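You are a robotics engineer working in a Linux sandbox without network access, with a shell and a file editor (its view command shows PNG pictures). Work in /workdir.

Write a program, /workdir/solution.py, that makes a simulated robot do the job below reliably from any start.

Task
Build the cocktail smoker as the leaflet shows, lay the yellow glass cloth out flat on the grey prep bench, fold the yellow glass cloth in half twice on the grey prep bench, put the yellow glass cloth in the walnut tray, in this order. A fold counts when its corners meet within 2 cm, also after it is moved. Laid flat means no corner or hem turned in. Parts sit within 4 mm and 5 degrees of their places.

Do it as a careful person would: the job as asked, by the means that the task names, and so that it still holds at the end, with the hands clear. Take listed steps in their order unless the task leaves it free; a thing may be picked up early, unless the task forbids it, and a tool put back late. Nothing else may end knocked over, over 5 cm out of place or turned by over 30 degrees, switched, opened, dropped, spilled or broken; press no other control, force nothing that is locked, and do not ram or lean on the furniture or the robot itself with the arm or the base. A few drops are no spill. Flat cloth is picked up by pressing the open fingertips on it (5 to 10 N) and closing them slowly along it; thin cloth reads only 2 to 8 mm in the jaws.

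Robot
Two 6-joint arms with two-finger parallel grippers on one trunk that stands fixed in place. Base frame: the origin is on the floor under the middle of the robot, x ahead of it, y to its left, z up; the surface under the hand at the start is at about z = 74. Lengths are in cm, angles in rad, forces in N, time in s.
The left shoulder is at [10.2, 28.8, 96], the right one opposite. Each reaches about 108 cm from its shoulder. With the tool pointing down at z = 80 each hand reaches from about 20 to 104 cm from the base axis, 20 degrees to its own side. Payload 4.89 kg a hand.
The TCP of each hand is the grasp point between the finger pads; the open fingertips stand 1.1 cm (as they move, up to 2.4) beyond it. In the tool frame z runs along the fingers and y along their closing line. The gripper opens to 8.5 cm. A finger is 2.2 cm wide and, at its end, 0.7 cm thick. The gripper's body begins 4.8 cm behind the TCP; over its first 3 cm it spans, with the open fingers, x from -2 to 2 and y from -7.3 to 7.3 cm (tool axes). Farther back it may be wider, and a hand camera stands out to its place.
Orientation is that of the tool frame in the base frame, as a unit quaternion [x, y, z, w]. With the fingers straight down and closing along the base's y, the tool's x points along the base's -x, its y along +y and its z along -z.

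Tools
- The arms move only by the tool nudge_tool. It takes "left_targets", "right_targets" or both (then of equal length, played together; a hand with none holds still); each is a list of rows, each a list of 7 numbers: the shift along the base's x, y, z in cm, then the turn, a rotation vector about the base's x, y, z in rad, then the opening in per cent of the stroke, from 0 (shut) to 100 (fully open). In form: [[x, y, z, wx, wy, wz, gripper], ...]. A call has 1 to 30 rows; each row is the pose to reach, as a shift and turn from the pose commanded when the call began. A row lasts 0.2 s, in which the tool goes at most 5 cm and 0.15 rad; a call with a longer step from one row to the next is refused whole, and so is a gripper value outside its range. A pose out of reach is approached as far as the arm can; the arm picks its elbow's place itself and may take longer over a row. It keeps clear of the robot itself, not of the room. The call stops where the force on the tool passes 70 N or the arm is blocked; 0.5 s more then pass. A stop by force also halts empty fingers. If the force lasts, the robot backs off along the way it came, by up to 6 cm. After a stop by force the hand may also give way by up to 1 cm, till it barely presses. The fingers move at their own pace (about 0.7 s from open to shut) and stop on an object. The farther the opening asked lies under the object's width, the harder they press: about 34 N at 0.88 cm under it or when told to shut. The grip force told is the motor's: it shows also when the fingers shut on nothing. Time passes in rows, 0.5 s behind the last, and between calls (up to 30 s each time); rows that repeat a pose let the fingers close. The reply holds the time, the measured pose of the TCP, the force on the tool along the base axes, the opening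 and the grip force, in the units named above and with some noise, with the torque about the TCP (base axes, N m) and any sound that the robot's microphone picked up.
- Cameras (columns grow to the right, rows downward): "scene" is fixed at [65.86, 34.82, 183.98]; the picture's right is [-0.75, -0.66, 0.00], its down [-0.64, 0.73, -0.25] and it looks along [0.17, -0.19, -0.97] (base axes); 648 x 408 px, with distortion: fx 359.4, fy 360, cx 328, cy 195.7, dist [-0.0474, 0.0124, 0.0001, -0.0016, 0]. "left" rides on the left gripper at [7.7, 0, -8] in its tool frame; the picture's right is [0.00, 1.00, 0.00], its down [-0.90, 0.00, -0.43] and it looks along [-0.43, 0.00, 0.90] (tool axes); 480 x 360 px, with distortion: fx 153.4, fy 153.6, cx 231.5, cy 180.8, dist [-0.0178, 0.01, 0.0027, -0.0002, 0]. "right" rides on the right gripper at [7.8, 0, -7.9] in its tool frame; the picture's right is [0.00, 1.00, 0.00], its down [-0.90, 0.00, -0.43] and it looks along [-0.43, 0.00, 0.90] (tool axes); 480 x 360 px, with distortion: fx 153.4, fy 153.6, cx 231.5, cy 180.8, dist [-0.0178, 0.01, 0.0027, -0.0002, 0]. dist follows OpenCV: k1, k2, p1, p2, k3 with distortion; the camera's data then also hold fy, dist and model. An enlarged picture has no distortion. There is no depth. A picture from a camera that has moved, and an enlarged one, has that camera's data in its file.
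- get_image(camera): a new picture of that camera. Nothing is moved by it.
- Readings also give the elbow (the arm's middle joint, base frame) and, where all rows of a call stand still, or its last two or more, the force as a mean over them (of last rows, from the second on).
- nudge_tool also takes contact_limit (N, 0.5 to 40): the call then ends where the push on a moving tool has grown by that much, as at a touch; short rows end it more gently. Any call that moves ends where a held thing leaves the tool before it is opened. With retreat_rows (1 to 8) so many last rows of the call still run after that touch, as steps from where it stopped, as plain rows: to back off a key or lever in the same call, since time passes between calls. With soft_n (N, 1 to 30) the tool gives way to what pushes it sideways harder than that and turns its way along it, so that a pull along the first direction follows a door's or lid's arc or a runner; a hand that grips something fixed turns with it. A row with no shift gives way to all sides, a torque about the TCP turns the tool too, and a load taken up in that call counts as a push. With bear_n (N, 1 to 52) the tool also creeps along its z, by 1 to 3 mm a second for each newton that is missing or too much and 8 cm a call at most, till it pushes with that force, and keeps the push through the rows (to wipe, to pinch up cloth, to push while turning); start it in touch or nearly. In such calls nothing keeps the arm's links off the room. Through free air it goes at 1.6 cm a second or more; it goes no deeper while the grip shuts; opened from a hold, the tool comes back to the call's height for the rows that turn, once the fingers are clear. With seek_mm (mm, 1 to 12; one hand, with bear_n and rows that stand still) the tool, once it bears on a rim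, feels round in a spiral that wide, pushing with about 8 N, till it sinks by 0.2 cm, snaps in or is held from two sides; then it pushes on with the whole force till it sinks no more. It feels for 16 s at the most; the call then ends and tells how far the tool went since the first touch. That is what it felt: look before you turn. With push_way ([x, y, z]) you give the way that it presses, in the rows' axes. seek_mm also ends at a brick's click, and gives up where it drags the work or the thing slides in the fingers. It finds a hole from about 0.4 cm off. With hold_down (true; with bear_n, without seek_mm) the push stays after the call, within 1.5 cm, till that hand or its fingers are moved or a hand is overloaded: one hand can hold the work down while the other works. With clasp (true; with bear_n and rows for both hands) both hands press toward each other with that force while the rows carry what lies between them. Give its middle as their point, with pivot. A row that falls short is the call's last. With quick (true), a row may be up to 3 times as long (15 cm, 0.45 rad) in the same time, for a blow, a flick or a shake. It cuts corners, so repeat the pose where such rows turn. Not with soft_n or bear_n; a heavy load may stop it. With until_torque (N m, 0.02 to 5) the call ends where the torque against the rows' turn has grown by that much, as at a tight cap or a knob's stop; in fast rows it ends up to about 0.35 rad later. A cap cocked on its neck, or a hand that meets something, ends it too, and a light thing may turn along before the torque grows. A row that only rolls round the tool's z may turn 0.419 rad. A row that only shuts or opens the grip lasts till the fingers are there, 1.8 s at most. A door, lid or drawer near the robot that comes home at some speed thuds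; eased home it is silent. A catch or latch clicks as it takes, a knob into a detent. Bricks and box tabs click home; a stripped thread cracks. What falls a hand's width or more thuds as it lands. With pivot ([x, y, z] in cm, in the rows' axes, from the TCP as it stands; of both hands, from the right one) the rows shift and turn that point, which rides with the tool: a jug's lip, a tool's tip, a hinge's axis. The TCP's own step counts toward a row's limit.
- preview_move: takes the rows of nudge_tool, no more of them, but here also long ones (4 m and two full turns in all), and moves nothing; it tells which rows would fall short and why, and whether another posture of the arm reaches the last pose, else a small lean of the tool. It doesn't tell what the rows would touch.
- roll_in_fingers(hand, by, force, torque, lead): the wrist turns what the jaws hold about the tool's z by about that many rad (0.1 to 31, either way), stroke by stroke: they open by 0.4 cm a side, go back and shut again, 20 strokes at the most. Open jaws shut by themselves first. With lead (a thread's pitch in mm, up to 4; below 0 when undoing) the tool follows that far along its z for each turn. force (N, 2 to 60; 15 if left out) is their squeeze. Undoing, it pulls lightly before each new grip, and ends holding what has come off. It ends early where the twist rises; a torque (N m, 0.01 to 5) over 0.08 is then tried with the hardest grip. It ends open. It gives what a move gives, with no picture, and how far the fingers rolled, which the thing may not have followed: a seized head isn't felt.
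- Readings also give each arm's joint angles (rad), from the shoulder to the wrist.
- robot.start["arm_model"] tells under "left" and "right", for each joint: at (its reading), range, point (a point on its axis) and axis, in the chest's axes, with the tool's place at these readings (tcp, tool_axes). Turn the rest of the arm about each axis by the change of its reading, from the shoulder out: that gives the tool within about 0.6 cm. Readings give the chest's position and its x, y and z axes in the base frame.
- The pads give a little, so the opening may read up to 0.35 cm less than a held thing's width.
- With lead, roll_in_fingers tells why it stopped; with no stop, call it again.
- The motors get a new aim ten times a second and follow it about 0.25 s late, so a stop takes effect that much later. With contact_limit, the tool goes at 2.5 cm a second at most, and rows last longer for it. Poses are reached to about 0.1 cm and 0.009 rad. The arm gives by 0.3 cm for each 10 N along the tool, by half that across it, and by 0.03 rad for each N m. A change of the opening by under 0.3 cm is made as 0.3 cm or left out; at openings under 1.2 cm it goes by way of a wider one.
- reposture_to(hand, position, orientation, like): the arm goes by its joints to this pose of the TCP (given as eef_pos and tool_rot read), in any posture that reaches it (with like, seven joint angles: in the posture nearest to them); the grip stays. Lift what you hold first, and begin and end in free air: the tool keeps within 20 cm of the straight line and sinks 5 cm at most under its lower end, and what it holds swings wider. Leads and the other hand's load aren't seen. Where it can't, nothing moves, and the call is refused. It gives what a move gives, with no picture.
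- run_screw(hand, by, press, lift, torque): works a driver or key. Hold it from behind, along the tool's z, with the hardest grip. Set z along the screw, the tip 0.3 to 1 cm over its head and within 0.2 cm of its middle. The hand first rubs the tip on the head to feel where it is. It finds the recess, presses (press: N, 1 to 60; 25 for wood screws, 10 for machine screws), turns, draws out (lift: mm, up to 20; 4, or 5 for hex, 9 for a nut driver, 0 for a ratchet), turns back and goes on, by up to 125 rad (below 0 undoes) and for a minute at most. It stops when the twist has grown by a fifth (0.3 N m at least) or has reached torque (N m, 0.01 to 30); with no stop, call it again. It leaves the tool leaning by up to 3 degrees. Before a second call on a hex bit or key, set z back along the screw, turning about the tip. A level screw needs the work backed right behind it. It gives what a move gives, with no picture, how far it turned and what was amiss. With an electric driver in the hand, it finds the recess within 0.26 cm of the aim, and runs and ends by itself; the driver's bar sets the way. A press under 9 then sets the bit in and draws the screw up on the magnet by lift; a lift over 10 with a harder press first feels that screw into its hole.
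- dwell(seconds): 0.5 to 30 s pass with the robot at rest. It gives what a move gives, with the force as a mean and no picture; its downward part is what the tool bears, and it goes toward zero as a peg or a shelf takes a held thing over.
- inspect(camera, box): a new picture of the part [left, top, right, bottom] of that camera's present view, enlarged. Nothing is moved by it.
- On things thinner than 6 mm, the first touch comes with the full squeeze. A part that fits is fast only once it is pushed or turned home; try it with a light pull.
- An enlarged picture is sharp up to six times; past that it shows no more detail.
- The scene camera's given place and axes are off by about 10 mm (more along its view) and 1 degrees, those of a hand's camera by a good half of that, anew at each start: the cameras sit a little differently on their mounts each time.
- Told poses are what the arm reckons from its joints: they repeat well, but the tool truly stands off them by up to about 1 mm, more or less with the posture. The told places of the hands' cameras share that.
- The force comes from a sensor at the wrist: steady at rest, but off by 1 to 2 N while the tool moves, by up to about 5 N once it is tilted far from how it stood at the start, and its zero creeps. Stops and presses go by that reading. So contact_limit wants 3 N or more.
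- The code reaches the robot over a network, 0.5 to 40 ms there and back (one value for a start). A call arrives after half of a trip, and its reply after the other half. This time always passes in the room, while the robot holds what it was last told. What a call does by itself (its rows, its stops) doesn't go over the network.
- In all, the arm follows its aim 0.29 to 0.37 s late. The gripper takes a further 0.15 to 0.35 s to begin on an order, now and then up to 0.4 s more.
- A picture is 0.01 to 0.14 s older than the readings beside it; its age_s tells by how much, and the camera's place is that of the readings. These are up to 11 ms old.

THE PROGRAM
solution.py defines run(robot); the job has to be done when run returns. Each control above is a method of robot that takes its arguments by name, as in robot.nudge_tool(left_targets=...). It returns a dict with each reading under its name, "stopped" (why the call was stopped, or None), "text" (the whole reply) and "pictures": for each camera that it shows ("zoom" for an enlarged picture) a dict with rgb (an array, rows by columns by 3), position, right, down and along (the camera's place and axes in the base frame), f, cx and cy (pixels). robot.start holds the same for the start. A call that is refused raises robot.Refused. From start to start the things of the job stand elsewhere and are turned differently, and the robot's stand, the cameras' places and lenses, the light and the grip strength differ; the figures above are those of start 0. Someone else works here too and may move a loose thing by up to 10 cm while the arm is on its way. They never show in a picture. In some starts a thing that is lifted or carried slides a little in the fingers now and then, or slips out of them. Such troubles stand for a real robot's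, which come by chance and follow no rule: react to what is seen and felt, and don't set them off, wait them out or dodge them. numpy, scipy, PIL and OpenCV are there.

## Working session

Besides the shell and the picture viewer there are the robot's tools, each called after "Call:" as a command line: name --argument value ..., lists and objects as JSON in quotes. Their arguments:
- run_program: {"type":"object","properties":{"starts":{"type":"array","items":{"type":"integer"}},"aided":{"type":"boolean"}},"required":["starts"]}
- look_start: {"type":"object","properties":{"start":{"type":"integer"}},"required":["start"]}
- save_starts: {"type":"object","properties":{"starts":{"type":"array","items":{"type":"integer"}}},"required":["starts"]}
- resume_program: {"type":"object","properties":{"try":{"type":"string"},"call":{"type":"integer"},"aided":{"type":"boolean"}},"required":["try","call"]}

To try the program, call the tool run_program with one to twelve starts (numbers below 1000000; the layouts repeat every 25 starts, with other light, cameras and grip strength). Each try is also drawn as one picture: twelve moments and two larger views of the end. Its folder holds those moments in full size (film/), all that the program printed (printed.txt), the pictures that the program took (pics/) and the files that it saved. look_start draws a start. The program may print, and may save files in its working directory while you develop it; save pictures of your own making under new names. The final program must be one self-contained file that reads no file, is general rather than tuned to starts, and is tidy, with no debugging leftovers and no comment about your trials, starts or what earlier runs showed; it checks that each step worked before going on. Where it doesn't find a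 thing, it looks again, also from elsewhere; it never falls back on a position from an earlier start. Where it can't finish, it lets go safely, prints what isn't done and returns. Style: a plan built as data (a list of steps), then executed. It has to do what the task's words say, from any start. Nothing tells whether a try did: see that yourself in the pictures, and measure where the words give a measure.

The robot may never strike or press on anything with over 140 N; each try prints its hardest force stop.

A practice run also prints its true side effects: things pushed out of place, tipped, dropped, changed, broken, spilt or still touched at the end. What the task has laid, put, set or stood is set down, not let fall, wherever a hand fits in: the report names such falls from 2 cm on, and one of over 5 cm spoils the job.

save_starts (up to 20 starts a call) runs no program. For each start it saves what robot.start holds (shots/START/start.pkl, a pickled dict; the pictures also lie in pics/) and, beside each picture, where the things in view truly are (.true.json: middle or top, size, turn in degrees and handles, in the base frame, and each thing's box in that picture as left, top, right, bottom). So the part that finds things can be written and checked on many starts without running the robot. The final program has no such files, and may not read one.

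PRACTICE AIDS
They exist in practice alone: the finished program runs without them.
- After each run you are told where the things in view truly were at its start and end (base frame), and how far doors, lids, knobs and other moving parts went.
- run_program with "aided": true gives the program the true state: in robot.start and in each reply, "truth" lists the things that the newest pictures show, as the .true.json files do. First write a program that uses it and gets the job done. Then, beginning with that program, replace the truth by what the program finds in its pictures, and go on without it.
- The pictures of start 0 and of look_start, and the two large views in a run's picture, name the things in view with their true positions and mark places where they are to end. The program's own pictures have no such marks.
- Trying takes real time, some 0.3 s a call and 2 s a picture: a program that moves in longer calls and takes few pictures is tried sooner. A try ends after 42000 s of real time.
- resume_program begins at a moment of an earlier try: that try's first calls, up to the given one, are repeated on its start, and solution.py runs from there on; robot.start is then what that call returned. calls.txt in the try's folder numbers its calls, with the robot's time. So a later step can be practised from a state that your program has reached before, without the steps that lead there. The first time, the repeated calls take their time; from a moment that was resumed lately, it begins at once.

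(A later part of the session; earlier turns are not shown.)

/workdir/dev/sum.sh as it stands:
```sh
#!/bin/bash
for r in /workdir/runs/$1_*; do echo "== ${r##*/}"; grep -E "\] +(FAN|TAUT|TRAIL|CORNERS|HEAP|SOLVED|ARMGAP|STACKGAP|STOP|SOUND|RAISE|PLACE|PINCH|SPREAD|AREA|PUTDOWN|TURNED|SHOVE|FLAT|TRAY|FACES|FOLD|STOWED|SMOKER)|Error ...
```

Call:
run_program --starts '[2401,2402,2403,2404,2406,2410,2411,2412,2416,2417,2419,2424]' --aided true

```text
start 2401: the program ran to its end; ended at 525 s after 269 calls; force stops 0; side effects: none; picture: runs/094_start2401/film.png
truly, at the start (base frame, cm): serving slate middle [66.3, 44.3, 75.1], turned 167.0 degrees; small rocks glass middle [85.7, 58.8, 77.8], turned 95.0 degrees; oak smoker top middle [90.9, 35.4, 77.0], turned -159.0 degrees; steel burner cup middle [80.4, 49.0, 76.2], turned -144.0 degrees; dark smoker lid middle [80.7, 42.1, 75.9], turned 68.0 degrees; yellow glass cloth middle [81.9, 8.8, 76.0], its own corners [[84.1, 0.0, 74.1], [72.7, 7.9, 74.4], [70.1, 4.4, 74.4], [95.0, 12.2, 74.1]], 34% lying open; grey prep bench top [96.8, 12.3, 74.0], turned -90.0 degrees; cloth tray top [76.2, -19.0, 74.6], turned -80.0 degrees; walnut tray middle [76.2, -19.0, 75.3], turned -80.0 degrees
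truly, at the end (base frame, cm): serving slate middle [66.3, 44.3, 75.1], turned 167.0 degrees; small rocks glass middle [66.4, 44.3, 79.2], turned 101.0 degrees; oak smoker top middle [66.4, 44.3, 84.2], turned -160.0 degrees; dark smoker lid middle [66.4, 44.4, 87.3], turned 53.0 degrees; yellow glass cloth middle [81.6, 11.0, 75.5], its own corners [[84.8, 14.4, 74.1], [72.5, 10.6, 74.1], [89.2, 11.4, 74.6], [91.9, 4.8, 74.1]], 27% lying open; grey prep bench top [96.8, 12.3, 74.0], turned -90.0 degrees; cloth tray top [76.2, -19.0, 74.6], turned -80.0 degrees; small white bowl middle [65.3, -52.2, 75.4], turned 180.0 degrees; walnut tray middle [76.2, -19.0, 75.3], turned -80.0 degrees; smoker board middle [86.8, 44.8, 74.4], turned -90.0 degrees; cedar block middle [78.3, -59.2, 78.9], turned -90.0 degrees
Couldn't lay the cloth out flat: the cloth doesn't lie flat.
Not done: lay the cloth out flat

start 2402: the program ran to its end; ended at 899 s after 374 calls; force stops 0; side effects: none; picture: runs/094_start2402/film.png
truly, at the start (base frame, cm): serving slate middle [64.6, 37.2, 75.1], turned -105.0 degrees; small rocks glass middle [96.2, 48.8, 78.3], turned -103.0 degrees; oak smoker top middle [88.6, 38.9, 77.0], turned 175.0 degrees; steel burner cup middle [81.3, 53.7, 76.2], turned 76.0 degrees; dark smoker lid middle [80.4, 35.3, 75.9], turned -79.0 degrees; yellow glass cloth middle [81.9, 8.7, 76.0], its own corners [[84.1, 0.0, 74.1], [72.7, 7.8, 74.4], [70.1, 4.4, 74.4], [95.0, 12.1, 74.1]], 34% lying open; grey prep bench top [96.8, 12.3, 74.0], turned -90.0 degrees; cloth tray top [79.3, -30.8, 74.6], turned -90.0 degrees; smoker board middle [84.8, 44.1, 74.4], turned -95.0 degrees
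truly, at the end (base frame, cm): serving slate middle [64.6, 37.2, 75.1], turned -105.0 degrees; small rocks glass middle [64.7, 37.2, 79.2], turned -104.0 degrees; oak smoker top middle [64.6, 37.1, 84.2], turned 175.0 degrees; dark smoker lid middle [64.6, 37.2, 87.3], turned -80.0 degrees; yellow glass cloth middle [77.8, 4.9, 74.1], its own corners [[97.4, 18.9, 74.1], [57.8, 18.2, 74.1], [58.3, -9.2, 74.9], [97.5, -8.1, 75.4]], 100% lying open; grey prep bench top [96.8, 12.3, 74.0], turned -90.0 degrees; cloth tray top [79.3, -30.8, 74.6], turned -90.0 degrees; small white bowl middle [65.3, -52.2, 75.4], turned 180.0 degrees; walnut tray middle [79.3, -30.8, 75.3], turned -90.0 degrees; smoker board middle [84.8, 44.1, 74.4], turned -95.0 degrees; cedar block middle [78.3, -59.2, 78.9], turned -90.0 degrees
The job is done.

start 2403: the program ran to its end; ended at 580 s after 264 calls; force stops 0; side effects: none; picture: runs/094_start2403/film.png
truly, at the start (base frame, cm): serving slate middle [65.5, 27.2, 75.1], turned -97.0 degrees; small rocks glass middle [96.6, 39.5, 78.4], turned 5.0 degrees; oak smoker top middle [95.0, 26.7, 77.0], turned -162.0 degrees; steel burner cup middle [81.0, 44.5, 75.4], turned -129.0 degrees; dark smoker lid middle [82.3, 33.9, 75.9], turned -13.0 degrees; yellow glass cloth middle [81.9, -1.3, 76.0], its own corners [[84.1, -10.0, 74.1], [72.7, -2.2, 74.4], [70.1, -5.6, 74.4], [95.0, 2.1, 74.1]], 34% lying open; grey prep bench top [96.8, 2.3, 74.0], turned -90.0 degrees; cloth tray top [77.9, -37.2, 74.6], turned -88.0 degrees; walnut tray middle [77.9, -37.2, 75.3], turned -88.0 degrees
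truly, at the end (base frame, cm): serving slate middle [65.5, 27.2, 75.1], turned -97.0 degrees; small rocks glass middle [65.6, 27.2, 79.2], turned 5.0 degrees; oak smoker top middle [65.6, 27.2, 84.2], turned -163.0 degrees; dark smoker lid middle [65.6, 27.2, 87.3], turned -13.0 degrees; yellow glass cloth middle [77.8, -3.9, 74.1], its own corners [[57.7, 9.6, 74.1], [97.5, 10.2, 74.5], [97.4, -17.3, 74.1], [58.1, -17.8, 74.1]], 100% lying open; grey prep bench top [96.8, 2.3, 74.0], turned -90.0 degrees; cloth tray top [77.9, -37.2, 74.6], turned -88.0 degrees; walnut tray middle [77.9, -37.2, 75.3], turned -88.0 degrees; small white bowl middle [65.3, -62.2, 75.4], turned 180.0 degrees; smoker board middle [87.0, 32.9, 74.4], turned -83.0 degrees
The job is done.

start 2404: the program ran to its end; ended at 751 s after 333 calls; force stops 0; side effects: none; picture: runs/094_start2404/film.png
truly, at the start (base frame, cm): serving slate middle [65.4, 30.4, 75.1], turned 33.0 degrees; small rocks glass middle [93.4, 38.5, 78.7], turned 74.0 degrees; oak smoker top middle [96.1, 25.8, 76.7], turned 45.0 degrees; steel burner cup middle [82.5, 40.6, 76.2], turned 174.0 degrees; dark smoker lid middle [77.6, 27.8, 75.6], turned -9.0 degrees; yellow glass cloth middle [81.9, -1.3, 76.0], its own corners [[84.1, -10.0, 74.1], [72.7, -2.2, 74.4], [70.1, -5.6, 74.4], [95.0, 2.1, 74.1]], 34% lying open; grey prep bench top [96.8, 2.3, 74.0], turned -90.0 degrees; cloth tray top [77.4, -28.6, 74.6], turned -82.0 degrees; smoker board middle [87.1, 35.7, 74.4], turned -96.0 degrees; walnut tray middle [77.4, -28.6, 75.3], turned -82.0 degrees
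truly, at the end (base frame, cm): serving slate middle [65.4, 30.4, 75.1], turned 33.0 degrees; small rocks glass middle [65.4, 30.5, 79.2], turned 74.0 degrees; oak smoker top middle [65.5, 30.4, 84.2], turned 59.0 degrees; dark smoker lid middle [65.5, 30.5, 87.3], turned -7.0 degrees; yellow glass cloth middle [77.9, 1.3, 74.1], its own corners [[97.8, -12.1, 74.4], [58.5, -12.6, 74.1], [57.9, 15.0, 74.1], [97.0, 15.3, 74.1]], 100% lying open; grey prep bench top [96.8, 2.3, 74.0], turned -90.0 degrees; cloth tray top [77.4, -28.6, 74.6], turned -82.0 degrees; walnut tray middle [77.4, -28.6, 75.3], turned -82.0 degrees; small white bowl middle [65.3, -62.2, 75.4], turned 180.0 degrees; smoker board middle [87.1, 35.7, 74.4], turned -95.0 degrees
The job is done.

start 2406: the program ran to its end; ended at 1298 s after 494 calls; force stops 0; side effects: none; picture: runs/094_start2406/film.png
truly, at the start (base frame, cm): serving slate middle [65.1, 29.4, 75.1], turned 158.0 degrees; small rocks glass middle [94.0, 46.1, 78.4], turned 126.0 degrees; oak smoker top middle [90.8, 28.7, 77.0], turned -131.0 degrees; steel burner cup middle [82.8, 42.3, 76.2], turned 160.0 degrees; dark smoker lid middle [79.0, 29.3, 75.9], turned 24.0 degrees; yellow glass cloth middle [81.9, -1.3, 76.0], its own corners [[84.1, -10.0, 74.1], [72.7, -2.2, 74.4], [70.1, -5.6, 74.4], [95.0, 2.1, 74.1]], 34% lying open; grey prep bench top [96.8, 2.3, 74.0], turned -90.0 degrees; cloth tray top [76.7, -34.6, 74.6], turned -86.0 degrees; walnut tray middle [76.7, -34.6, 75.3], turned -86.0 degrees; smoker board middle [84.8, 36.4, 74.4], turned -99.0 degrees
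truly, at the end (base frame, cm): serving slate middle [65.1, 29.4, 75.1], turned 158.0 degrees; small rocks glass middle [65.1, 29.4, 79.2], turned 81.0 degrees; oak smoker top middle [65.1, 29.4, 84.2], turned -131.0 degrees; dark smoker lid middle [65.1, 29.5, 87.3], turned 54.0 degrees; yellow glass cloth middle [84.2, 9.7, 74.6], its own corners [[101.8, -6.7, 74.4], [82.1, 12.6, 74.2], [61.6, 17.9, 75.4], [98.4, 19.1, 74.1]], 49% lying open; grey prep bench top [96.8, 2.3, 74.0], turned -90.0 degrees; cloth tray top [76.7, -34.6, 74.6], turned -86.0 degrees; walnut tray middle [76.7, -34.6, 75.3], turned -86.0 degrees; smoker board middle [84.8, 36.4, 74.4], turned -99.0 degrees; small white bowl middle [65.3, -62.2, 75.4], turned 180.0 degrees
Couldn't lay the cloth out flat: time.
Not done: lay the cloth out flat

start 2410: the program ran to its end; ended at 1231 s after 476 calls; force stops 0; side effects: none; picture: runs/094_start2410/film.png
truly, at the start (base frame, cm): serving slate middle [67.2, 53.3, 75.1], turned 4.0 degrees; small rocks glass middle [86.1, 63.8, 77.8], turned 22.0 degrees; oak smoker top middle [92.3, 42.7, 77.0], turned -8.0 degrees; steel burner cup middle [82.3, 48.8, 76.2], turned 99.0 degrees; dark smoker lid middle [82.5, 40.6, 75.9], turned -144.0 degrees; yellow glass cloth middle [81.9, 13.7, 76.0], its own corners [[84.1, 5.0, 74.1], [72.7, 12.8, 74.4], [70.1, 9.4, 74.4], [95.0, 17.1, 74.1]], 34% lying open; grey prep bench top [96.8, 17.3, 74.0], turned -90.0 degrees; cloth tray top [77.9, -20.2, 74.6], turned -97.0 degrees; walnut tray middle [77.9, -20.2, 75.3], turned -97.0 degrees; smoker board middle [87.2, 47.0, 74.4], turned -97.0 degrees
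truly, at the end (base frame, cm): serving slate middle [67.2, 53.3, 75.1], turned 4.0 degrees; small rocks glass middle [67.2, 53.3, 79.2], turned 23.0 degrees; oak smoker top middle [67.2, 53.3, 84.2], turned -9.0 degrees; dark smoker lid middle [67.4, 53.4, 87.3], turned -143.0 degrees; yellow glass cloth middle [76.5, 16.5, 74.5], its own corners [[98.9, 22.1, 74.1], [64.4, 7.7, 74.2], [53.9, 13.1, 72.9], [87.3, 7.6, 74.3]], 56% lying open; grey prep bench top [96.8, 17.3, 74.0], turned -90.0 degrees; cloth tray top [77.9, -20.2, 74.6], turned -97.0 degrees; small white bowl middle [65.3, -47.2, 75.4], turned 180.0 degrees; cedar block middle [78.3, -54.2, 78.9], turned -90.0 degrees; smoker board middle [87.2, 47.0, 74.4], turned -97.0 degrees; walnut tray middle [77.9, -20.2, 75.3], turned -97.0 degrees
Couldn't lay the cloth out flat: time.
Not done: lay the cloth out flat

start 2411: the program ran to its end; ended at 954 s after 389 calls; force stops 0; side effects: none; picture: runs/094_start2411/film.png
truly, at the start (base frame, cm): serving slate middle [66.9, 54.8, 75.1], turned -33.0 degrees; small rocks glass middle [93.5, 63.1, 78.7], turned 91.0 degrees; oak smoker top middle [94.2, 48.8, 77.0], turned -177.0 degrees; steel burner cup middle [82.8, 59.9, 76.2], turned -169.0 degrees; dark smoker lid middle [81.2, 48.6, 75.9], turned 0.0 degrees; yellow glass cloth middle [82.0, 18.7, 76.0], its own corners [[84.1, 10.0, 74.1], [72.7, 17.8, 74.4], [70.1, 14.4, 74.4], [95.0, 22.1, 74.1]], 34% lying open; grey prep bench top [96.8, 22.3, 74.0], turned -90.0 degrees; cloth tray top [77.1, -17.6, 74.6], turned -88.0 degrees; walnut tray middle [77.1, -17.6, 75.3], turned -88.0 degrees
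truly, at the end (base frame, cm): serving slate middle [66.9, 54.8, 75.1], turned -33.0 degrees; small rocks glass middle [66.8, 54.9, 79.2], turned 95.0 degrees; oak smoker top middle [66.9, 54.9, 84.2], turned -176.0 degrees; dark smoker lid middle [66.8, 54.9, 87.3], turned 0.0 degrees; yellow glass cloth middle [77.9, 11.4, 74.1], its own corners [[58.0, 24.8, 74.1], [96.7, 25.0, 75.6], [97.6, -2.1, 74.8], [58.2, -2.3, 74.1]], 100% lying open; grey prep bench top [96.8, 22.3, 74.0], turned -90.0 degrees; cloth tray top [77.1, -17.6, 74.6], turned -88.0 degrees; small white bowl middle [65.3, -42.2, 75.4], turned 180.0 degrees; cedar block middle [78.3, -49.2, 78.9], turned -90.0 degrees; smoker board middle [86.3, 55.9, 74.4], turned -93.0 degrees; walnut tray middle [77.1, -17.6, 75.3], turned -88.0 degrees
The job is done.

start 2412: the program ran to its end; ended at 1135 s after 434 calls; force stops 0; side effects: none; picture: runs/094_start2412/film.png
truly, at the start (base frame, cm): serving slate middle [66.5, 29.5, 75.1], turned 153.0 degrees; small rocks glass middle [97.3, 46.6, 77.8], turned 87.0 degrees; oak smoker top middle [93.3, 29.8, 77.0], turned 135.0 degrees; steel burner cup middle [82.5, 22.5, 75.4], turned 174.0 degrees; dark smoker lid middle [82.8, 43.8, 75.9], turned 151.0 degrees; yellow glass cloth middle [81.9, -1.3, 76.0], its own corners [[84.1, -10.0, 74.1], [72.7, -2.2, 74.4], [70.1, -5.6, 74.4], [95.0, 2.1, 74.1]], 34% lying open; grey prep bench top [96.8, 2.3, 74.0], turned -90.0 degrees; cloth tray top [76.7, -36.6, 74.6], turned -85.0 degrees; walnut tray middle [76.7, -36.6, 75.3], turned -85.0 degrees
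truly, at the end (base frame, cm): serving slate middle [66.5, 29.5, 75.1], turned 153.0 degrees; small rocks glass middle [66.5, 29.5, 79.2], turned 87.0 degrees; oak smoker top middle [66.6, 29.5, 84.2], turned 135.0 degrees; dark smoker lid middle [66.6, 29.5, 87.3], turned 151.0 degrees; yellow glass cloth middle [77.8, -1.4, 74.1], its own corners [[58.2, 12.2, 74.6], [97.5, 12.3, 75.0], [97.5, -15.2, 74.1], [58.0, -14.5, 74.1]], 100% lying open; grey prep bench top [96.8, 2.3, 74.0], turned -90.0 degrees; cloth tray top [76.7, -36.6, 74.6], turned -85.0 degrees; walnut tray middle [76.7, -36.6, 75.3], turned -85.0 degrees; small white bowl middle [65.3, -62.2, 75.4], turned 180.0 degrees; smoker board middle [86.8, 34.7, 74.4], turned -90.0 degrees
The job is done.

start 2416: the program ran to its end; ended at 843 s after 351 calls; force stops 0; side effects: none; picture: runs/094_start2416/film.png
truly, at the start (base frame, cm): serving slate middle [68.1, 55.5, 75.1], turned 99.0 degrees; small rocks glass middle [93.3, 62.0, 78.6], turned -43.0 degrees; oak smoker top middle [94.5, 48.8, 77.0], turned -171.0 degrees; steel burner cup middle [81.9, 61.6, 76.2], turned -119.0 degrees; dark smoker lid middle [83.4, 53.4, 75.9], turned -143.0 degrees; yellow glass cloth middle [82.0, 18.7, 76.0], its own corners [[84.1, 10.0, 74.1], [72.7, 17.8, 74.4], [70.1, 14.4, 74.4], [95.0, 22.1, 74.1]], 34% lying open; grey prep bench top [96.8, 22.3, 74.0], turned -90.0 degrees; cloth tray top [75.9, -18.0, 74.6], turned -90.0 degrees; walnut tray middle [75.9, -18.0, 75.3], turned -90.0 degrees
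truly, at the end (base frame, cm): serving slate middle [68.1, 55.5, 75.1], turned 99.0 degrees; small rocks glass middle [68.2, 55.6, 79.2], turned -43.0 degrees; oak smoker top middle [68.2, 55.6, 84.2], turned -171.0 degrees; dark smoker lid middle [68.3, 55.5, 87.3], turned -143.0 degrees; yellow glass cloth middle [77.9, 11.8, 74.1], its own corners [[97.5, 25.7, 74.1], [58.1, 25.5, 74.1], [58.1, -2.2, 74.1], [97.3, -1.5, 74.9]], 100% lying open; grey prep bench top [96.8, 22.3, 74.0], turned -90.0 degrees; cloth tray top [75.9, -18.0, 74.6], turned -90.0 degrees; small white bowl middle [65.3, -42.2, 75.4], turned 180.0 degrees; cedar block middle [78.3, -49.2, 78.9], turned -90.0 degrees; walnut tray middle [75.9, -18.0, 75.3], turned -90.0 degrees; smoker board middle [87.2, 53.4, 74.4], turned -93.0 degrees
The job is done.

start 2417: the program ran to its end; ended at 252 s after 153 calls; force stops 7, the hardest at 115 N; side effects: pressed on door wall with the arm or base; picture: runs/094_start2417/film.png
truly, at the start (base frame, cm): serving slate middle [65.4, 36.7, 75.1], turned -10.0 degrees; small rocks glass middle [88.7, 44.4, 78.7], turned 138.0 degrees; oak smoker top middle [92.3, 27.2, 77.0], turned -26.0 degrees; steel burner cup middle [84.0, 28.7, 76.2], turned 91.0 degrees; dark smoker lid middle [77.2, 28.2, 75.7], turned -27.0 degrees; yellow glass cloth middle [81.9, -1.3, 76.0], its own corners [[84.1, -10.0, 74.1], [72.7, -2.2, 74.4], [70.1, -5.6, 74.4], [95.0, 2.1, 74.1]], 34% lying open; grey prep bench top [96.8, 2.3, 74.0], turned -90.0 degrees; cloth tray top [76.7, -36.9, 74.6], turned -103.0 degrees; smoker board middle [86.8, 35.6, 74.4], turned -90.0 degrees
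truly, at the end (base frame, cm): serving slate middle [65.4, 36.7, 75.1], turned -10.0 degrees; small rocks glass middle [82.3, 90.9, 76.8], turned -68.0 degrees; oak smoker top middle [92.3, 27.2, 77.0], turned -26.0 degrees; steel burner cup middle [84.0, 28.6, 76.2], turned 91.0 degrees; dark smoker lid middle [77.2, 28.1, 75.7], turned -27.0 degrees; yellow glass cloth middle [81.9, -1.3, 76.0], its own corners [[84.1, -10.0, 74.1], [72.7, -2.2, 74.4], [70.1, -5.6, 74.4], [95.0, 2.1, 74.1]], 34% lying open; grey prep bench top [96.8, 2.3, 74.0], turned -90.0 degrees; cloth tray top [76.7, -36.9, 74.6], turned -103.0 degrees; walnut tray middle [76.7, -36.9, 75.3], turned -103.0 degrees; small white bowl middle [65.3, -62.2, 75.4], turned 180.0 degrees; smoker board middle [86.7, 35.5, 74.4], turned -90.0 degrees
Couldn't stand the glass in the slate's ring: the glass doesn't sit on the slate's ring.
Not done: stand the glass in the slate's ring; set the oak top on the glass; put the burner cup in the oak top; put the lid on the burner cup; find room for the cloth; drill; lay the cloth out flat

start 2419: the program ran to its end; ended at 1178 s after 448 calls; force stops 0; side effects: none; picture: runs/094_start2419/film.png
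truly, at the start (base frame, cm): serving slate middle [66.2, 24.9, 75.1], turned -59.0 degrees; small rocks glass middle [95.0, 42.2, 78.6], turned 177.0 degrees; oak smoker top middle [90.9, 28.7, 77.0], turned -71.0 degrees; steel burner cup middle [83.5, 42.4, 76.2], turned -28.0 degrees; dark smoker lid middle [79.8, 26.6, 75.9], turned -90.0 degrees; yellow glass cloth middle [81.9, -1.3, 76.0], its own corners [[84.1, -10.0, 74.1], [72.7, -2.2, 74.4], [70.1, -5.6, 74.4], [95.0, 2.1, 74.1]], 34% lying open; grey prep bench top [96.8, 2.3, 74.0], turned -90.0 degrees; cloth tray top [75.6, -33.1, 74.6], turned -97.0 degrees; smoker board middle [86.1, 35.0, 74.4], turned -91.0 degrees; walnut tray middle [75.6, -33.1, 75.3], turned -97.0 degrees
truly, at the end (base frame, cm): serving slate middle [66.2, 24.9, 75.1], turned -59.0 degrees; small rocks glass middle [66.2, 24.9, 79.2], turned 180.0 degrees; oak smoker top middle [66.1, 24.9, 84.2], turned -71.0 degrees; dark smoker lid middle [66.1, 24.9, 87.3], turned -75.0 degrees; yellow glass cloth middle [81.9, -1.4, 75.6], its own corners [[83.7, 4.4, 74.1], [76.8, 6.2, 75.9], [66.0, 2.9, 74.9], [80.1, -1.2, 74.1]], 25% lying open; grey prep bench top [96.8, 2.3, 74.0], turned -90.0 degrees; cloth tray top [75.6, -33.1, 74.6], turned -97.0 degrees; walnut tray middle [75.6, -33.1, 75.3], turned -97.0 degrees; small white bowl middle [65.3, -62.2, 75.4], turned 180.0 degrees; smoker board middle [86.1, 35.0, 74.4], turned -91.0 degrees
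Couldn't lay the cloth out flat: time.
Not done: lay the cloth out flat

start 2424: the program ran to its end; ended at 604 s after 271 calls; force stops 0; side effects: none; picture: runs/094_start2424/film.png
truly, at the start (base frame, cm): serving slate middle [68.5, 41.9, 75.1], turned 99.0 degrees; small rocks glass middle [95.5, 47.8, 78.7], turned -117.0 degrees; oak smoker top middle [93.2, 36.2, 77.0], turned 144.0 degrees; steel burner cup middle [81.9, 55.7, 75.5], turned -8.0 degrees; dark smoker lid middle [80.6, 35.4, 75.9], turned -139.0 degrees; yellow glass cloth middle [81.9, 8.7, 76.0], its own corners [[84.1, 0.0, 74.1], [72.7, 7.8, 74.4], [70.1, 4.4, 74.4], [95.0, 12.1, 74.1]], 34% lying open; grey prep bench top [96.8, 12.3, 74.0], turned -90.0 degrees; cloth tray top [75.7, -23.4, 74.6], turned -87.0 degrees; walnut tray middle [75.7, -23.4, 75.3], turned -87.0 degrees
truly, at the end (base frame, cm): serving slate middle [68.5, 41.9, 75.1], turned 99.0 degrees; small rocks glass middle [68.5, 41.9, 79.2], turned -117.0 degrees; oak smoker top middle [68.5, 41.9, 84.2], turned 144.0 degrees; dark smoker lid middle [68.5, 42.0, 87.3], turned -138.0 degrees; yellow glass cloth middle [78.0, 5.2, 74.1], its own corners [[98.0, -8.5, 74.1], [58.4, -8.5, 74.5], [58.0, 18.7, 74.1], [97.3, 19.0, 74.1]], 100% lying open; grey prep bench top [96.8, 12.3, 74.0], turned -90.0 degrees; cloth tray top [75.7, -23.4, 74.6], turned -87.0 degrees; small white bowl middle [65.3, -52.2, 75.4], turned 180.0 degrees; walnut tray middle [75.7, -23.4, 75.3], turned -87.0 degrees; smoker board middle [87.2, 44.1, 74.4], turned -93.0 degrees; cedar block middle [78.3, -59.2, 78.9], turned -90.0 degrees
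The job is done.
```

```bash
cd /workdir; dev/sum.sh 094 44 | sed -E 's/(SMOKER|PLACE|SHOVE)[^;]*;//g; s/FACES True[^;]*;//g; s/(TURNED [0-9]+ m[0-9.]+)[^;]*;/\1;/g'
```

```text
== 094_start2401
pr0.31c1@6.6;PD;HEAP 1;AREA 287;pr9.9;RAISE spread ;PD;AREA 287;pr9.9;RAISE spread ;PD;AREA 288;pr9.9;RAISE spread ;PD;AREA 287;pr9.9;RAISE spread ;PD;AREA 287;pr9.9;RAISE spread ;PD;AREA 288;pr9.9;RAISE spread ;PD;AREA 288;pr9.9;RAISE spread ;PD;AREA 288;pr9.9;RAISE spread ;PD;AREA 287;pr9.9;RAISE spread ;PD;AREA 287;pr9.9;RAISE spread ;PD;AREA 287;pr9.9;RAISE spread ;PD;AREA 287;pr9.9;RAISE spread ;PD;AREA 287;pr9.9;RAISE spread ;PD;AREA 288;pr9.9;RAISE spread ;PD;RAISE lay_flat Trouble("the cloth doesn't li;PD;
== 094_start2402
pr0.27c2@0.8;PD;HEAP 2;AREA 258;pr1.05c2@8.7;TRAIL;pl9.9;TRAIL;pl0.36c2@2.4;TAUT 19.6;FAN;pl0.45c2@2.9;TAUT 19.6;SPREAD;AREA 717;pr0.27c0@1.1;TRAIL;pl9.9;TRAIL;pl0.36c1@1.6;TAUT 29.2;FAN;pl0.33c2@1.0;TAUT 40.9;ARMGAP (1.4, 'elbow', 'cam');ARMGAP (2.4, 'elbow', 'cam');SPREAD;AREA 529;pr0.27c3@1.0;TRAIL;pl9.9;TRAIL;pl0.21c1@1.4;TAUT 41.0;FAN;pl0.24c0@2.0;TAUT 18.4;SPREAD;AREA 939;AREA 939;AREA 1078;TURNED 1078 m0.66;AREA 1078;AREA 1084;TURNED 1084 m0.48;FLAT 1084 m0.48 [0.1 -0.3 -0.3 0.1 0.2 -0.4];PD;
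== 094_start2403
pr0.24c2@1.0;PD;HEAP 0;AREA 309;pr0.24c2@1.3;TRAIL;pl0.2c3@5.5;TAUT 37.1;FAN;pl0.24c1@1.9;TAUT 21.2;SPREAD;AREA 954;AREA 954;AREA 1085;TURNED 1085 m0.50;AREA 1085;AREA 1086;TURNED 1086 m0.70;FLAT 1086 m0.70 [0.3 -0.2 0.1 0.2 -0. 0.3] z;PD;
== 094_start2404
pr0.23c1@6.5;PD;HEAP 1;AREA 313;pr0.4c2@6.4;TRAIL;pl0.23c1@0.7;TAUT 32.7;SPREAD;AREA 577;pr0.29c0@0.9;TRAIL;pl0.23c2@1.9;TAUT 40.9;FAN;pl0.23c3@0.8;TAUT 18.7;SPREAD;AREA 945;AREA 945;AREA 1070;TURNED 1070 m0.70;AREA 1070;AREA 1082;TURNED 1082 m0.60;FLAT 1082 m0.60 [-0.2 -0.4 0.1 0.3 0.2 -0.5];PD;
== 094_start2406
pr0.27c2@0.9;PD;HEAP 0;AREA 276;pr0.0c3@4.5;RAISE spread ;PD;AREA 285;pr0.35c0@2.8;TRAIL;pl9.9;TRAIL;pl0.27c3@1.1;TAUT 25.7;FAN;ARMGAP (1.8, 'grip', 'w2');pl0.2c2@2.1;ARMGAP (2.6, 'grip', 'cam');TAUT 22.9;SPREAD;AREA 536;pr0.2c3@2.3;TRAIL;pl0.27c1@4.9;TAUT 38.9;FAN;pl0.16c0@1.9;TAUT 20.7;SPREAD;AREA 847;STOP stopped in row 4 (right hand): the held;pr0.0c1@3.8;RAISE spread ;PD;AREA 862;pr0.27c2@0.7;TRAIL;pl9.9;TRAIL;pl0.2c0@3.0;TAUT 41.0;FAN;pl0.27c3@2.5;TAUT 28.7;SPREAD;AREA 457;pr0.23c2@1.6;TRAIL;pl9.9;TRAIL;pl0.31c0@1.1;TAUT 40.7;FAN;pl0.27c0@0.9;TAUT 40.3;SPREAD;AREA 564;pr0.2c2@3.3;TRAIL;pl9.9;TRAIL;pl0.31c0@0.8;TAUT 40.4;FAN;pl0.23c3@2.3;TAUT 29.4;SPREAD;AREA 416;pr0.23c2@2.0;TRAIL;pl9.9;TRAIL;pl0.23c0@2.5;TAUT 40.9;FAN;pl0.2c3@2.4;TAUT 31.1;SPREAD;RAISE lay_flat Trouble('time');PD;
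== 094_start2410
pr0.31c1@6.6;PD;HEAP 1;AREA 288;pr1.15c2@4.7;TRAIL;pl9.9;TRAIL;pl0.28c1@1.9;TAUT 26.5;FAN;pl0.28c3@4.6;RAISE hold_taut ;RAISE spread ;PD;AREA 263;pr0.36c1@5.8;TRAIL;pl9.9;TRAIL;pl0.2c3@3.6;TAUT 33.6;FAN;pl0.28c2@0.7;TAUT 21.7;SPREAD;AREA 822;pr0.25c3@1.8;TRAIL;RAISE take_corner ;RAISE spread ;PD;AREA 349;pr0.25c3@1.9;TRAIL;pl0.31c1@6.0;TAUT 32.0;SPREAD;AREA 625;pr0.2c0@1.9;TRAIL;pl9.9;TRAIL;pl0.31c2@5.4;TAUT 34.5;FAN;pl0.28c3@1.8;TAUT 18.5;SPREAD;AREA 968;AREA 968;AREA 1049;TURNED 1049 m3.77;AREA 1049;STOP stopped in row 20 (left hand): the held;RAISE turn_over ;PD;AREA 267;pr0.17c2@4.5;TRAIL;pl9.9;TRAIL;pl0.28c0@1.0;TAUT 37.1;FAN;pl0.28c0@1.9;TAUT 35.7;SPREAD;RAISE lay_flat Trouble('time');PD;
== 094_start2411
pr0.26c2@0.8;PD;HEAP 2;AREA 222;pr0.29c1@5.4;TRAIL;pl9.9;TRAIL;pl0.29c3@5.5;TAUT 26.3;FAN;pl0.29c3@2.8;TAUT 26.4;SPREAD;AREA 484;pr0.0c2@3.5;RAISE spread ;PD;AREA 488;pr0.29c1@1.1;TRAIL;pl9.9;TRAIL;pl0.26c0@2.9;TAUT 32.0;FAN;pl0.26c3@1.2;TAUT 41.0;ARMGAP (0.3, 'elbow', 'cam');ARMGAP (1.5, 'elbow', 'cam');SPREAD;ARMGAP (2.4, 'elbow', 'cam');AREA 572;pr0.29c0@1.0;TRAIL;pl9.9;TRAIL;pl0.67c2@3.6;TAUT 36.2;FAN;pl0.29c1@1.8;TAUT 31.0;SPREAD;AREA 1037;AREA 1037;AREA 1082;TURNED 1082 m0.75;AREA 1082;AREA 1083;TURNED 1083 m0.44;FLAT 1083 m0.44 [-0.8 -0.1 -0.2 -0.2 -0.1 -0;PD;
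== 094_start2412
pr0.31c2@0.9;PD;HEAP 0;AREA 287;pr0.19c0@5.3;TRAIL;pl9.9;TRAIL;pl0.24c3@3.2;TAUT 22.4;FAN;pl1.25c2@0.5;TAUT 25.5;SPREAD;AREA 735;pr0.77c0@2.4;TRAIL;pl9.9;TRAIL;pl0.29c2@1.7;TAUT 41.0;FAN;pl0.29c2@1.9;TAUT 40.8;SPREAD;AREA 587;pr0.17c1@2.1;TRAIL;pl9.9;TRAIL;pl0.24c0@2.1;TAUT 32.1;FAN;STACKGAP (2.6, 'left', 'grip');STACKGAP (2.6, 'left', 'grip');STACKGAP (2.7, 'left', 'grip');STACKGAP (2.6, 'left', 'grip');pl0.29c3@2.2;STACKGAP (2.9, 'left', 'grip');TAUT 41.0;SPREAD;AREA 636;pr0.24c2@1.8;TRAIL;pl9.9;TRAIL;pl0.36c0@8.1;TAUT 37.9;FAN;ARMGAP (2.2, 'cam', 'w2');ARMGAP (3.0, 'grip', 'cam');pl0.29c1@1.0;TAUT 20.4;SPREAD;AREA 973;AREA 973;AREA 1079;TURNED 1079 m1.21;AREA 1079;AREA 1083;TURNED 1083 m0.55;FLAT 1083 m0.55 [-0.2 0. -0.6 0.2 -0.1 -0.3];PD;
== 094_start2416
pr0.33c1@7.0;PD;HEAP 1;AREA 331;pr0.26c3@4.1;TRAIL;pl9.9;TRAIL;pl0.33c1@1.8;TAUT 30.9;FAN;pl0.23c0@1.3;TAUT 23.8;SPREAD;AREA 635;RAISE take_corner ;RAISE spread ;PD;AREA 633;RAISE take_corner ;RAISE spread ;PD;AREA 634;pr0.26c1@1.6;TRAIL;pl9.9;TRAIL;pl0.23c3@4.1;TAUT 40.6;FAN;pl0.2c0@1.7;TAUT 32.4;SPREAD;AREA 1029;AREA 1029;AREA 1074;TURNED 1074 m0.70;AREA 1074;AREA 1089;TURNED 1089 m0.40;FLAT 1089 m0.40 [-0.1 -0.3 -0.1 0.4 0.3 -0.4;PD;
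== 094_start2417
STOP stopped in row 6 (left hand): the held ;STOP stopped in row 11 (left hand): the arm ;STOP stopped in row 6 (left hand): the arm w;STOP stopped in row 4 (left hand): the arm w;STOP stopped in row 25 (left hand): the arm ;STOP stopped in row 5 (left hand): the arm w;STOP stopped in row 4 (left hand): the arm w;STOP stopped in row 5 (left hand): the force;STOP stopped in row 5 (left hand): the arm w;STOP stopped in row 5 (left hand): the arm w;STOP stopped in row 6 (left hand): the force;STOP stopped in row 6 (left hand): the arm w;STOP stopped in row 5 (left hand): the arm w;STOP stopped in row 5 (left hand): the force;STOP stopped in row 5 (left hand): the arm w;STOP stopped in row 5 (left hand): the arm w;STOP stopped in row 4 (left hand): the force;STOP stopped in row 5 (left hand): the arm w;STOP stopped in row 6 (left hand): the arm w;STOP stopped in row 5 (left hand): the force;STOP stopped in row 5 (left hand): the arm w;STOP stopped in row 5 (left hand): the arm w;STOP stopped in row 5 (left hand): the force;STOP stopped in row 6 (left hand): the arm w;STOP stopped in row 6 (left hand): the arm w;STOP stopped in row 7 (left hand): the force;RAISE add Trouble("the glass doesn't sit on ;PD;
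== 094_start2419
pr0.35c1@6.7;PD;HEAP 1;AREA 315;pr0.17c2@3.4;TRAIL;pl9.9;TRAIL;pl0.29c0@0.9;TAUT 25.8;FAN;pl0.29c1@1.7;TAUT 31.6;SPREAD;AREA 705;pr0.23c0@1.3;TRAIL;pl9.9;TRAIL;pl0.35c2@1.8;TAUT 40.6;FAN;pl0.0c3@2.1;RAISE hold_taut ;RAISE spread ;PD;AREA 238;pr0.41c2@4.8;TRAIL;pl9.9;TRAIL;pl0.32c0@1.8;TAUT 22.4;FAN;pl0.23c0@2.8;TAUT 20.3;SPREAD;AREA 413;pr0.43c3@1.6;TRAIL;pl9.9;TRAIL;pl0.2c2@1.6;TAUT 26.0;FAN;pl0.41c2@2.1;TAUT 25.5;SPREAD;AREA 254;pr0.61c3@1.8;TRAIL;pl9.9;TRAIL;pl0.17c2@1.3;TAUT 29.6;FAN;pl0.2c2@1.6;TAUT 26.9;SPREAD;AREA 318;pr0.2c1@1.2;TRAIL;pl9.9;TRAIL;pl0.29c3@1.3;TAUT 40.9;FAN;STOP stopped in row 5 (right hand): the held;pl0.29c2@2.3;RAISE hold_taut ;RAISE spread ;PD;RAISE lay_flat Trouble('time');PD;
== 094_start2424
pr0.24c2@1.0;PD;HEAP 0;AREA 294;pr0.29c2@2.6;TRAIL;pl0.2c3@0.6;TAUT 32.9;SPREAD;AREA 1043;AREA 1043;AREA 1048;AREA 1083;TURNED 1083 m0.47;AREA 1083;AREA 1088;TURNED 1088 m0.65;FLAT 1088 m0.65 [0.1 -0.2 0.2 -0.1 0.4 -0.4];PD;
```

```bash
cd /workdir && ls && wc -l src/*.py && cat dev/final.sh && cat src/a_base.py src/d_arms.py
```

```text
__pycache__
dev
pics
runs
shots
solution.py
src
start0
view
   80 src/a_base.py
   80 src/b_picture.py
  262 src/c_parts.py
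  189 src/d_arms.py
  305 src/e_smoker.py
  167 src/f_view.py
  536 src/g_cloth.py
   63 src/h_plan.py
 1682 total
#!/bin/bash
python3 - <<'PY'
import glob
parts=[open(f).read().strip('\n') for f in sorted(glob.glob('/workdir/src/[a-x]*.py'))]
open('/workdir/solution.py','w').write('\n\n\n'.join(parts)+'\n')
PY
python3 -m py_compile /workdir/solution.py
"""Builds the cocktail smoker, lays the glass cloth flat, folds it twice and puts it in the tray.

Lengths are in cm, angles in rad, forces in N; places are in the robot's base frame.
"""
from contextlib import suppress
from dataclasses import dataclass, replace
from functools import cached_property
from typing import Callable

import cv2
import numpy as np
from scipy import linalg, ndimage
from scipy.spatial.transform import Rotation

LEFT, RIGHT = HANDS = ("left", "right")
BENCH = 74.0
UP = np.array([0.0, 0.0, 1.0])
ARM_BASE = {LEFT: np.array([6.0, 42.0, 96.0]), RIGHT: np.array([6.0, -42.0, 96.0])}


class Trouble(Exception):
    """A step can't be finished."""


class OutOfReach(Trouble):
    """An arm can't get to a place."""


# ---------------------------------------------------------------- geometry

def vec(*values):
    return np.array(values, float)


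def norm(v):
    return np.linalg.norm(v, axis=-1)


def unit(v):
    return v / np.maximum(norm(v), 1e-9)[..., None]


def level(v):
    """The horizontal part of a vector."""
    return vec(v[0], v[1], 0)


def at_height(point, z):
    return vec(point[0], point[1], z)


def heading(angle):
    return vec(np.cos(angle), np.sin(angle), 0)


def bearing(v):
    return np.arctan2(v[1], v[0])


def wrap(angle, period=2 * np.pi):
    return (angle + period / 2) % period - period / 2


def angle_between(a, b):
    return np.arctan2(norm(np.cross(a, b)), a @ b)


def turn(rotation_vector):
    return Rotation.from_rotvec(rotation_vector).as_matrix()


def swing(a, b):
    """The rotation vector of the shortest turn from direction a to direction b."""
    return unit(np.cross(a, b)) * angle_between(a, b)


def leaning(angle, toward):
    """The unit vector that leans from the vertical by an angle toward a bearing."""
    return np.cos(angle) * UP + np.sin(angle) * heading(toward)


# ---------------------------------------------------------------- the arms

STROKE = 8.5
FINGERS_DOWN = np.diag([-1.0, 1.0, -1.0])
CLEAR_HEIGHT = BENCH + 20


def finger_length(opening):
    """How far the fingertips stand beyond the TCP."""
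    return 2.4 - 1.3 * ((opening - 0.5) / 8) ** 2


@dataclass(frozen=True)
class Aim:
    """A pose of the tool: fingers down, turned by yaw, then leaned by a horizontal rotation vector."""
    tcp: np.ndarray
    yaw: float = 0.0
    lean: np.ndarray = (0.0, 0.0, 0.0)

    @staticmethod
    def of(tcp, axes, yaw_near=0.0):
        lean = swing(-UP, axes[:, 2])
        yaw = bearing(-turn(-lean) @ axes[:, 0])
        return Aim(tcp, yaw_near + wrap(yaw - yaw_near), lean)

    @cached_property
    def axes(self):
        return turn(self.lean) @ turn(self.yaw * UP) @ FINGERS_DOWN

    def point(self, local):
        return self.tcp + local @ self.axes.T

    def moved(self, shift):
        return replace(self, tcp=self.tcp + shift)

    def raised_to(self, z):
        return self.moved(max(0, z - self.tcp[2]) * UP)

    def rows_to(self, other, pace):
        """How many rows the way to another aim takes at pace cm a row."""
        angle = np.hypot(other.yaw - self.yaw, norm(np.subtract(other.lean, self.lean)))
        return int(np.ceil(max(norm(other.tcp - self.tcp) / pace, angle / 0.12, 1)))

    def toward(self, other, share):
        mix = [(1 - share) * np.asarray(a) + share * np.asarray(b)
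               for a, b in ((self.tcp, other.tcp), (self.yaw, other.yaw), (self.lean, other.lean))]
        return Aim(*mix)


def spare_reach(hand, aim):
    """How much farther the arm could stretch, its wrist sink toward the bench, or its fingers swing sideways
    toward the forearm, with the tool at this aim."""
    fingers, wrist = aim.axes[:, 2], aim.point(vec(0, 0, -24.2)) - ARM_BASE[hand]
    outward = heading(bearing(wrist) + np.arcsin(min(1, 13.4 / norm(wrist[:2]))) * (1 if hand == LEFT else -1))
    sideways = np.cross(UP, outward)
    wrist = wrist - 10 * unit(np.cross(fingers, sideways))
    stretch = 81.7 - np.hypot(wrist @ outward, wrist[2])
    x, _, z = ARM_BASE[hand] + wrist
    return min(stretch, max(z - (BENCH + 10), 47 - x), 20 * (0.78 - abs(fingers @ sideways)))


def within_reach(hand, aim, pivot=0.0, spare=1.0, level_jaws=False):
    """The aim, leaned outward about a point on the tool's axis as little as the arm needs;
    with level_jaws only about the jaws' closing line."""
    pivot = vec(0, 0, pivot)
    outward = np.cross(-UP, unit(level(aim.tcp - ARM_BASE[hand])))
    if level_jaws:
        outward = aim.axes[:, 1] * np.sign(aim.axes[:, 1] @ outward)
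    for angle in np.arange(0, 0.8 if level_jaws else 1.2, 0.02):
        axes = turn(angle * outward) @ aim.axes
        leaned = Aim.of(aim.point(pivot) - axes @ pivot, axes, aim.yaw)
        if spare_reach(hand, leaned) > spare:
            return leaned
    raise OutOfReach(f"the {hand} hand can't reach {np.round(aim.tcp)}")


class Arms:
    """The robot's two hands and their cameras."""

    def __init__(self, robot):
        self.robot = robot
        self.aim, self.opening, self.force = {}, {}, {}
        self.read(robot.start)
        self.grip = dict(self.opening)
        self.mount = {hand: np.zeros(6) for hand in HANDS}
        self.cameras = {}
        for hand in HANDS:
            picture, aim = self.plain(hand), self.aim[hand]
            self.cameras[hand] = replace(picture, eye=(picture.eye - aim.tcp) @ aim.axes,
                                         axes=aim.axes.T @ picture.axes)

    def read(self, reply):
        for hand, sign in zip(HANDS, (1, -1)):
            joints = reply[f"{hand}_joint angles"]
            axes = Rotation.from_quat(reply[f"{hand}_tool_rot"]).as_matrix()
            self.aim[hand] = Aim.of(vec(*reply[f"{hand}_eef_pos"]), axes, sign * (joints[6] - joints[0]))
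            self.opening[hand] = reply[f"{hand}_opening"]
            self.force[hand] = vec(*reply.get(f"{hand}_mean force", reply[f"{hand}_contact_force"]))

    def play(self, rows, **options):
        """Plays rows (aim, opening) for each hand named; tells why they were stopped, if they were."""
        for first in range(0, max(map(len, rows.values())), 30):
            targets, ends = {}, {}
            for hand, all_rows in rows.items():
                start, some_rows = self.aim[hand] if first == 0 else all_rows[first - 1][0], all_rows[first:first + 30]
                targets[f"{hand}_targets"] = [
                    [*map(float, aim.tcp - start.tcp),
                     *map(float, Rotation.from_matrix(aim.axes @ start.axes.T).as_rotvec()),
                     float(np.clip(100 * opening / STROKE, 0, 100))] for aim, opening in some_rows]
                ends[hand], self.grip[hand] = some_rows[-1]
            reply = self.robot.nudge_tool(**targets, **options)
            self.read(reply)
            if reply["stopped"]:
                return reply["stopped"]
            for hand, end in ends.items():
                if "out of reach" in reply["text"] and norm(end.tcp - self.aim[hand].tcp) > 2.5:
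                    raise OutOfReach(f"the {hand} hand didn't get to {np.round(end.tcp)}")
        return None

    def follow(self, way, pace=4.0, rest=1, **options):
        """Moves through a list of {hand: aim} at pace cm a row; tells why it was stopped, if it was."""
        last = {hand: self.aim[hand] for hand in way[0]}
        rows = {hand: [] for hand in last}
        for goals in way:
            count = max(last[hand].rows_to(goal, pace) for hand, goal in goals.items())
            for hand, goal in goals.items():
                rows[hand] += [(last[hand].toward(goal, (i + 1) / count), self.grip[hand]) for i in range(count)]
            last = goals
        return self.play({hand: r + r[-1:] * rest for hand, r in rows.items()}, **options)

    def move(self, hand, *aims, **options):
        return self.follow([{hand: aim} for aim in aims], **options)

    def travel(self, hand, aim, height=CLEAR_HEIGHT, pace=4.0):
        """Goes to an aim over everything lower than the TCP at that height."""
        ends = [within_reach(hand, end.raised_to(height), spare=0.3) for end in (self.aim[hand], aim)]
        return self.move(hand, *ends, aim, pace=pace, rest=2)

    def feel(self, hand, aim, pace, force=4.0):
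        """Moves toward an aim till something is touched; tells how far short of it the hand is."""
        self.move(hand, aim, pace=pace, rest=0, contact_limit=force)
        return norm(aim.tcp - self.aim[hand].tcp)

    def jaws(self, opening, *hands):
        self.play({hand: [(self.aim[hand], opening)] for hand in hands})

    def press(self, aims, force, openings):
        """Bears down with the fingertips while the hands follow {hand: aims} and the jaws those openings."""
        return self.play({hand: list(zip(way, openings)) for hand, way in aims.items()},
                         bear_n=force, push_way=[0, 0, -1])

    def plain(self, hand):
        return Picture.of(self.robot.get_image(camera=hand)["pictures"][hand])

    def zoom(self, hand, box):
        return Picture.of(self.robot.inspect(camera=hand, box=[int(x) for x in box])["pictures"]["zoom"])

    def camera(self, hand):
        """The hand's camera as it stands, without a new picture."""
        camera, aim = self.cameras[hand], self.aim[hand]
        return replace(camera, eye=aim.point(camera.eye), axes=aim.axes @ camera.axes).mounted(self.mount[hand])

    def close_up(self, hand, point, radius):
        """An enlarged picture of what lies within radius of a point."""
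        camera = self.camera(hand)
        half = camera.f * radius / max(norm(point - camera.eye) - radius / 2, 1)
        size = vec(*camera.rgb.shape[1::-1])
        middle = camera.pixels(point).clip(20, size - 20)
        return self.zoom(hand, [*(middle - half).clip(0), *np.minimum(middle + half, size)]).mounted(self.mount[hand])

    def overview(self, hand):
        """A sharp picture of all that the camera sees above the fingers."""
        height, width = self.cameras[hand].rgb.shape[:2]
        tiles = [self.zoom(hand, vec(column, row, column + 1, row + 1) * np.tile([width, height], 2) / 3)
                 for row in range(2) for column in range(3)]
        return mosaic(self.plain(hand), tiles).mounted(self.mount[hand])

    def viewpoint(self, hand, point, distance, toward, slant, pitch, roll=0.0):
        """The aim from which the camera sees a point from that distance, looking toward a bearing at a slant
        from the vertical, with the tool pitched and rolled so much; both slant more where reach is short."""
        for more in np.arange(0, 1, 0.05):
            lean = -(pitch + more) * heading(toward + np.pi / 2) + roll * heading(toward)
            eye = point + distance * leaning(slant + more, toward + np.pi)
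            aim = Aim(eye - Aim(eye, toward, lean).axes @ self.cameras[hand].eye, toward, lean)
            if spare_reach(hand, aim) > 1:
                return aim
        raise OutOfReach(f"the {hand} camera can't get near {np.round(point)}")
```

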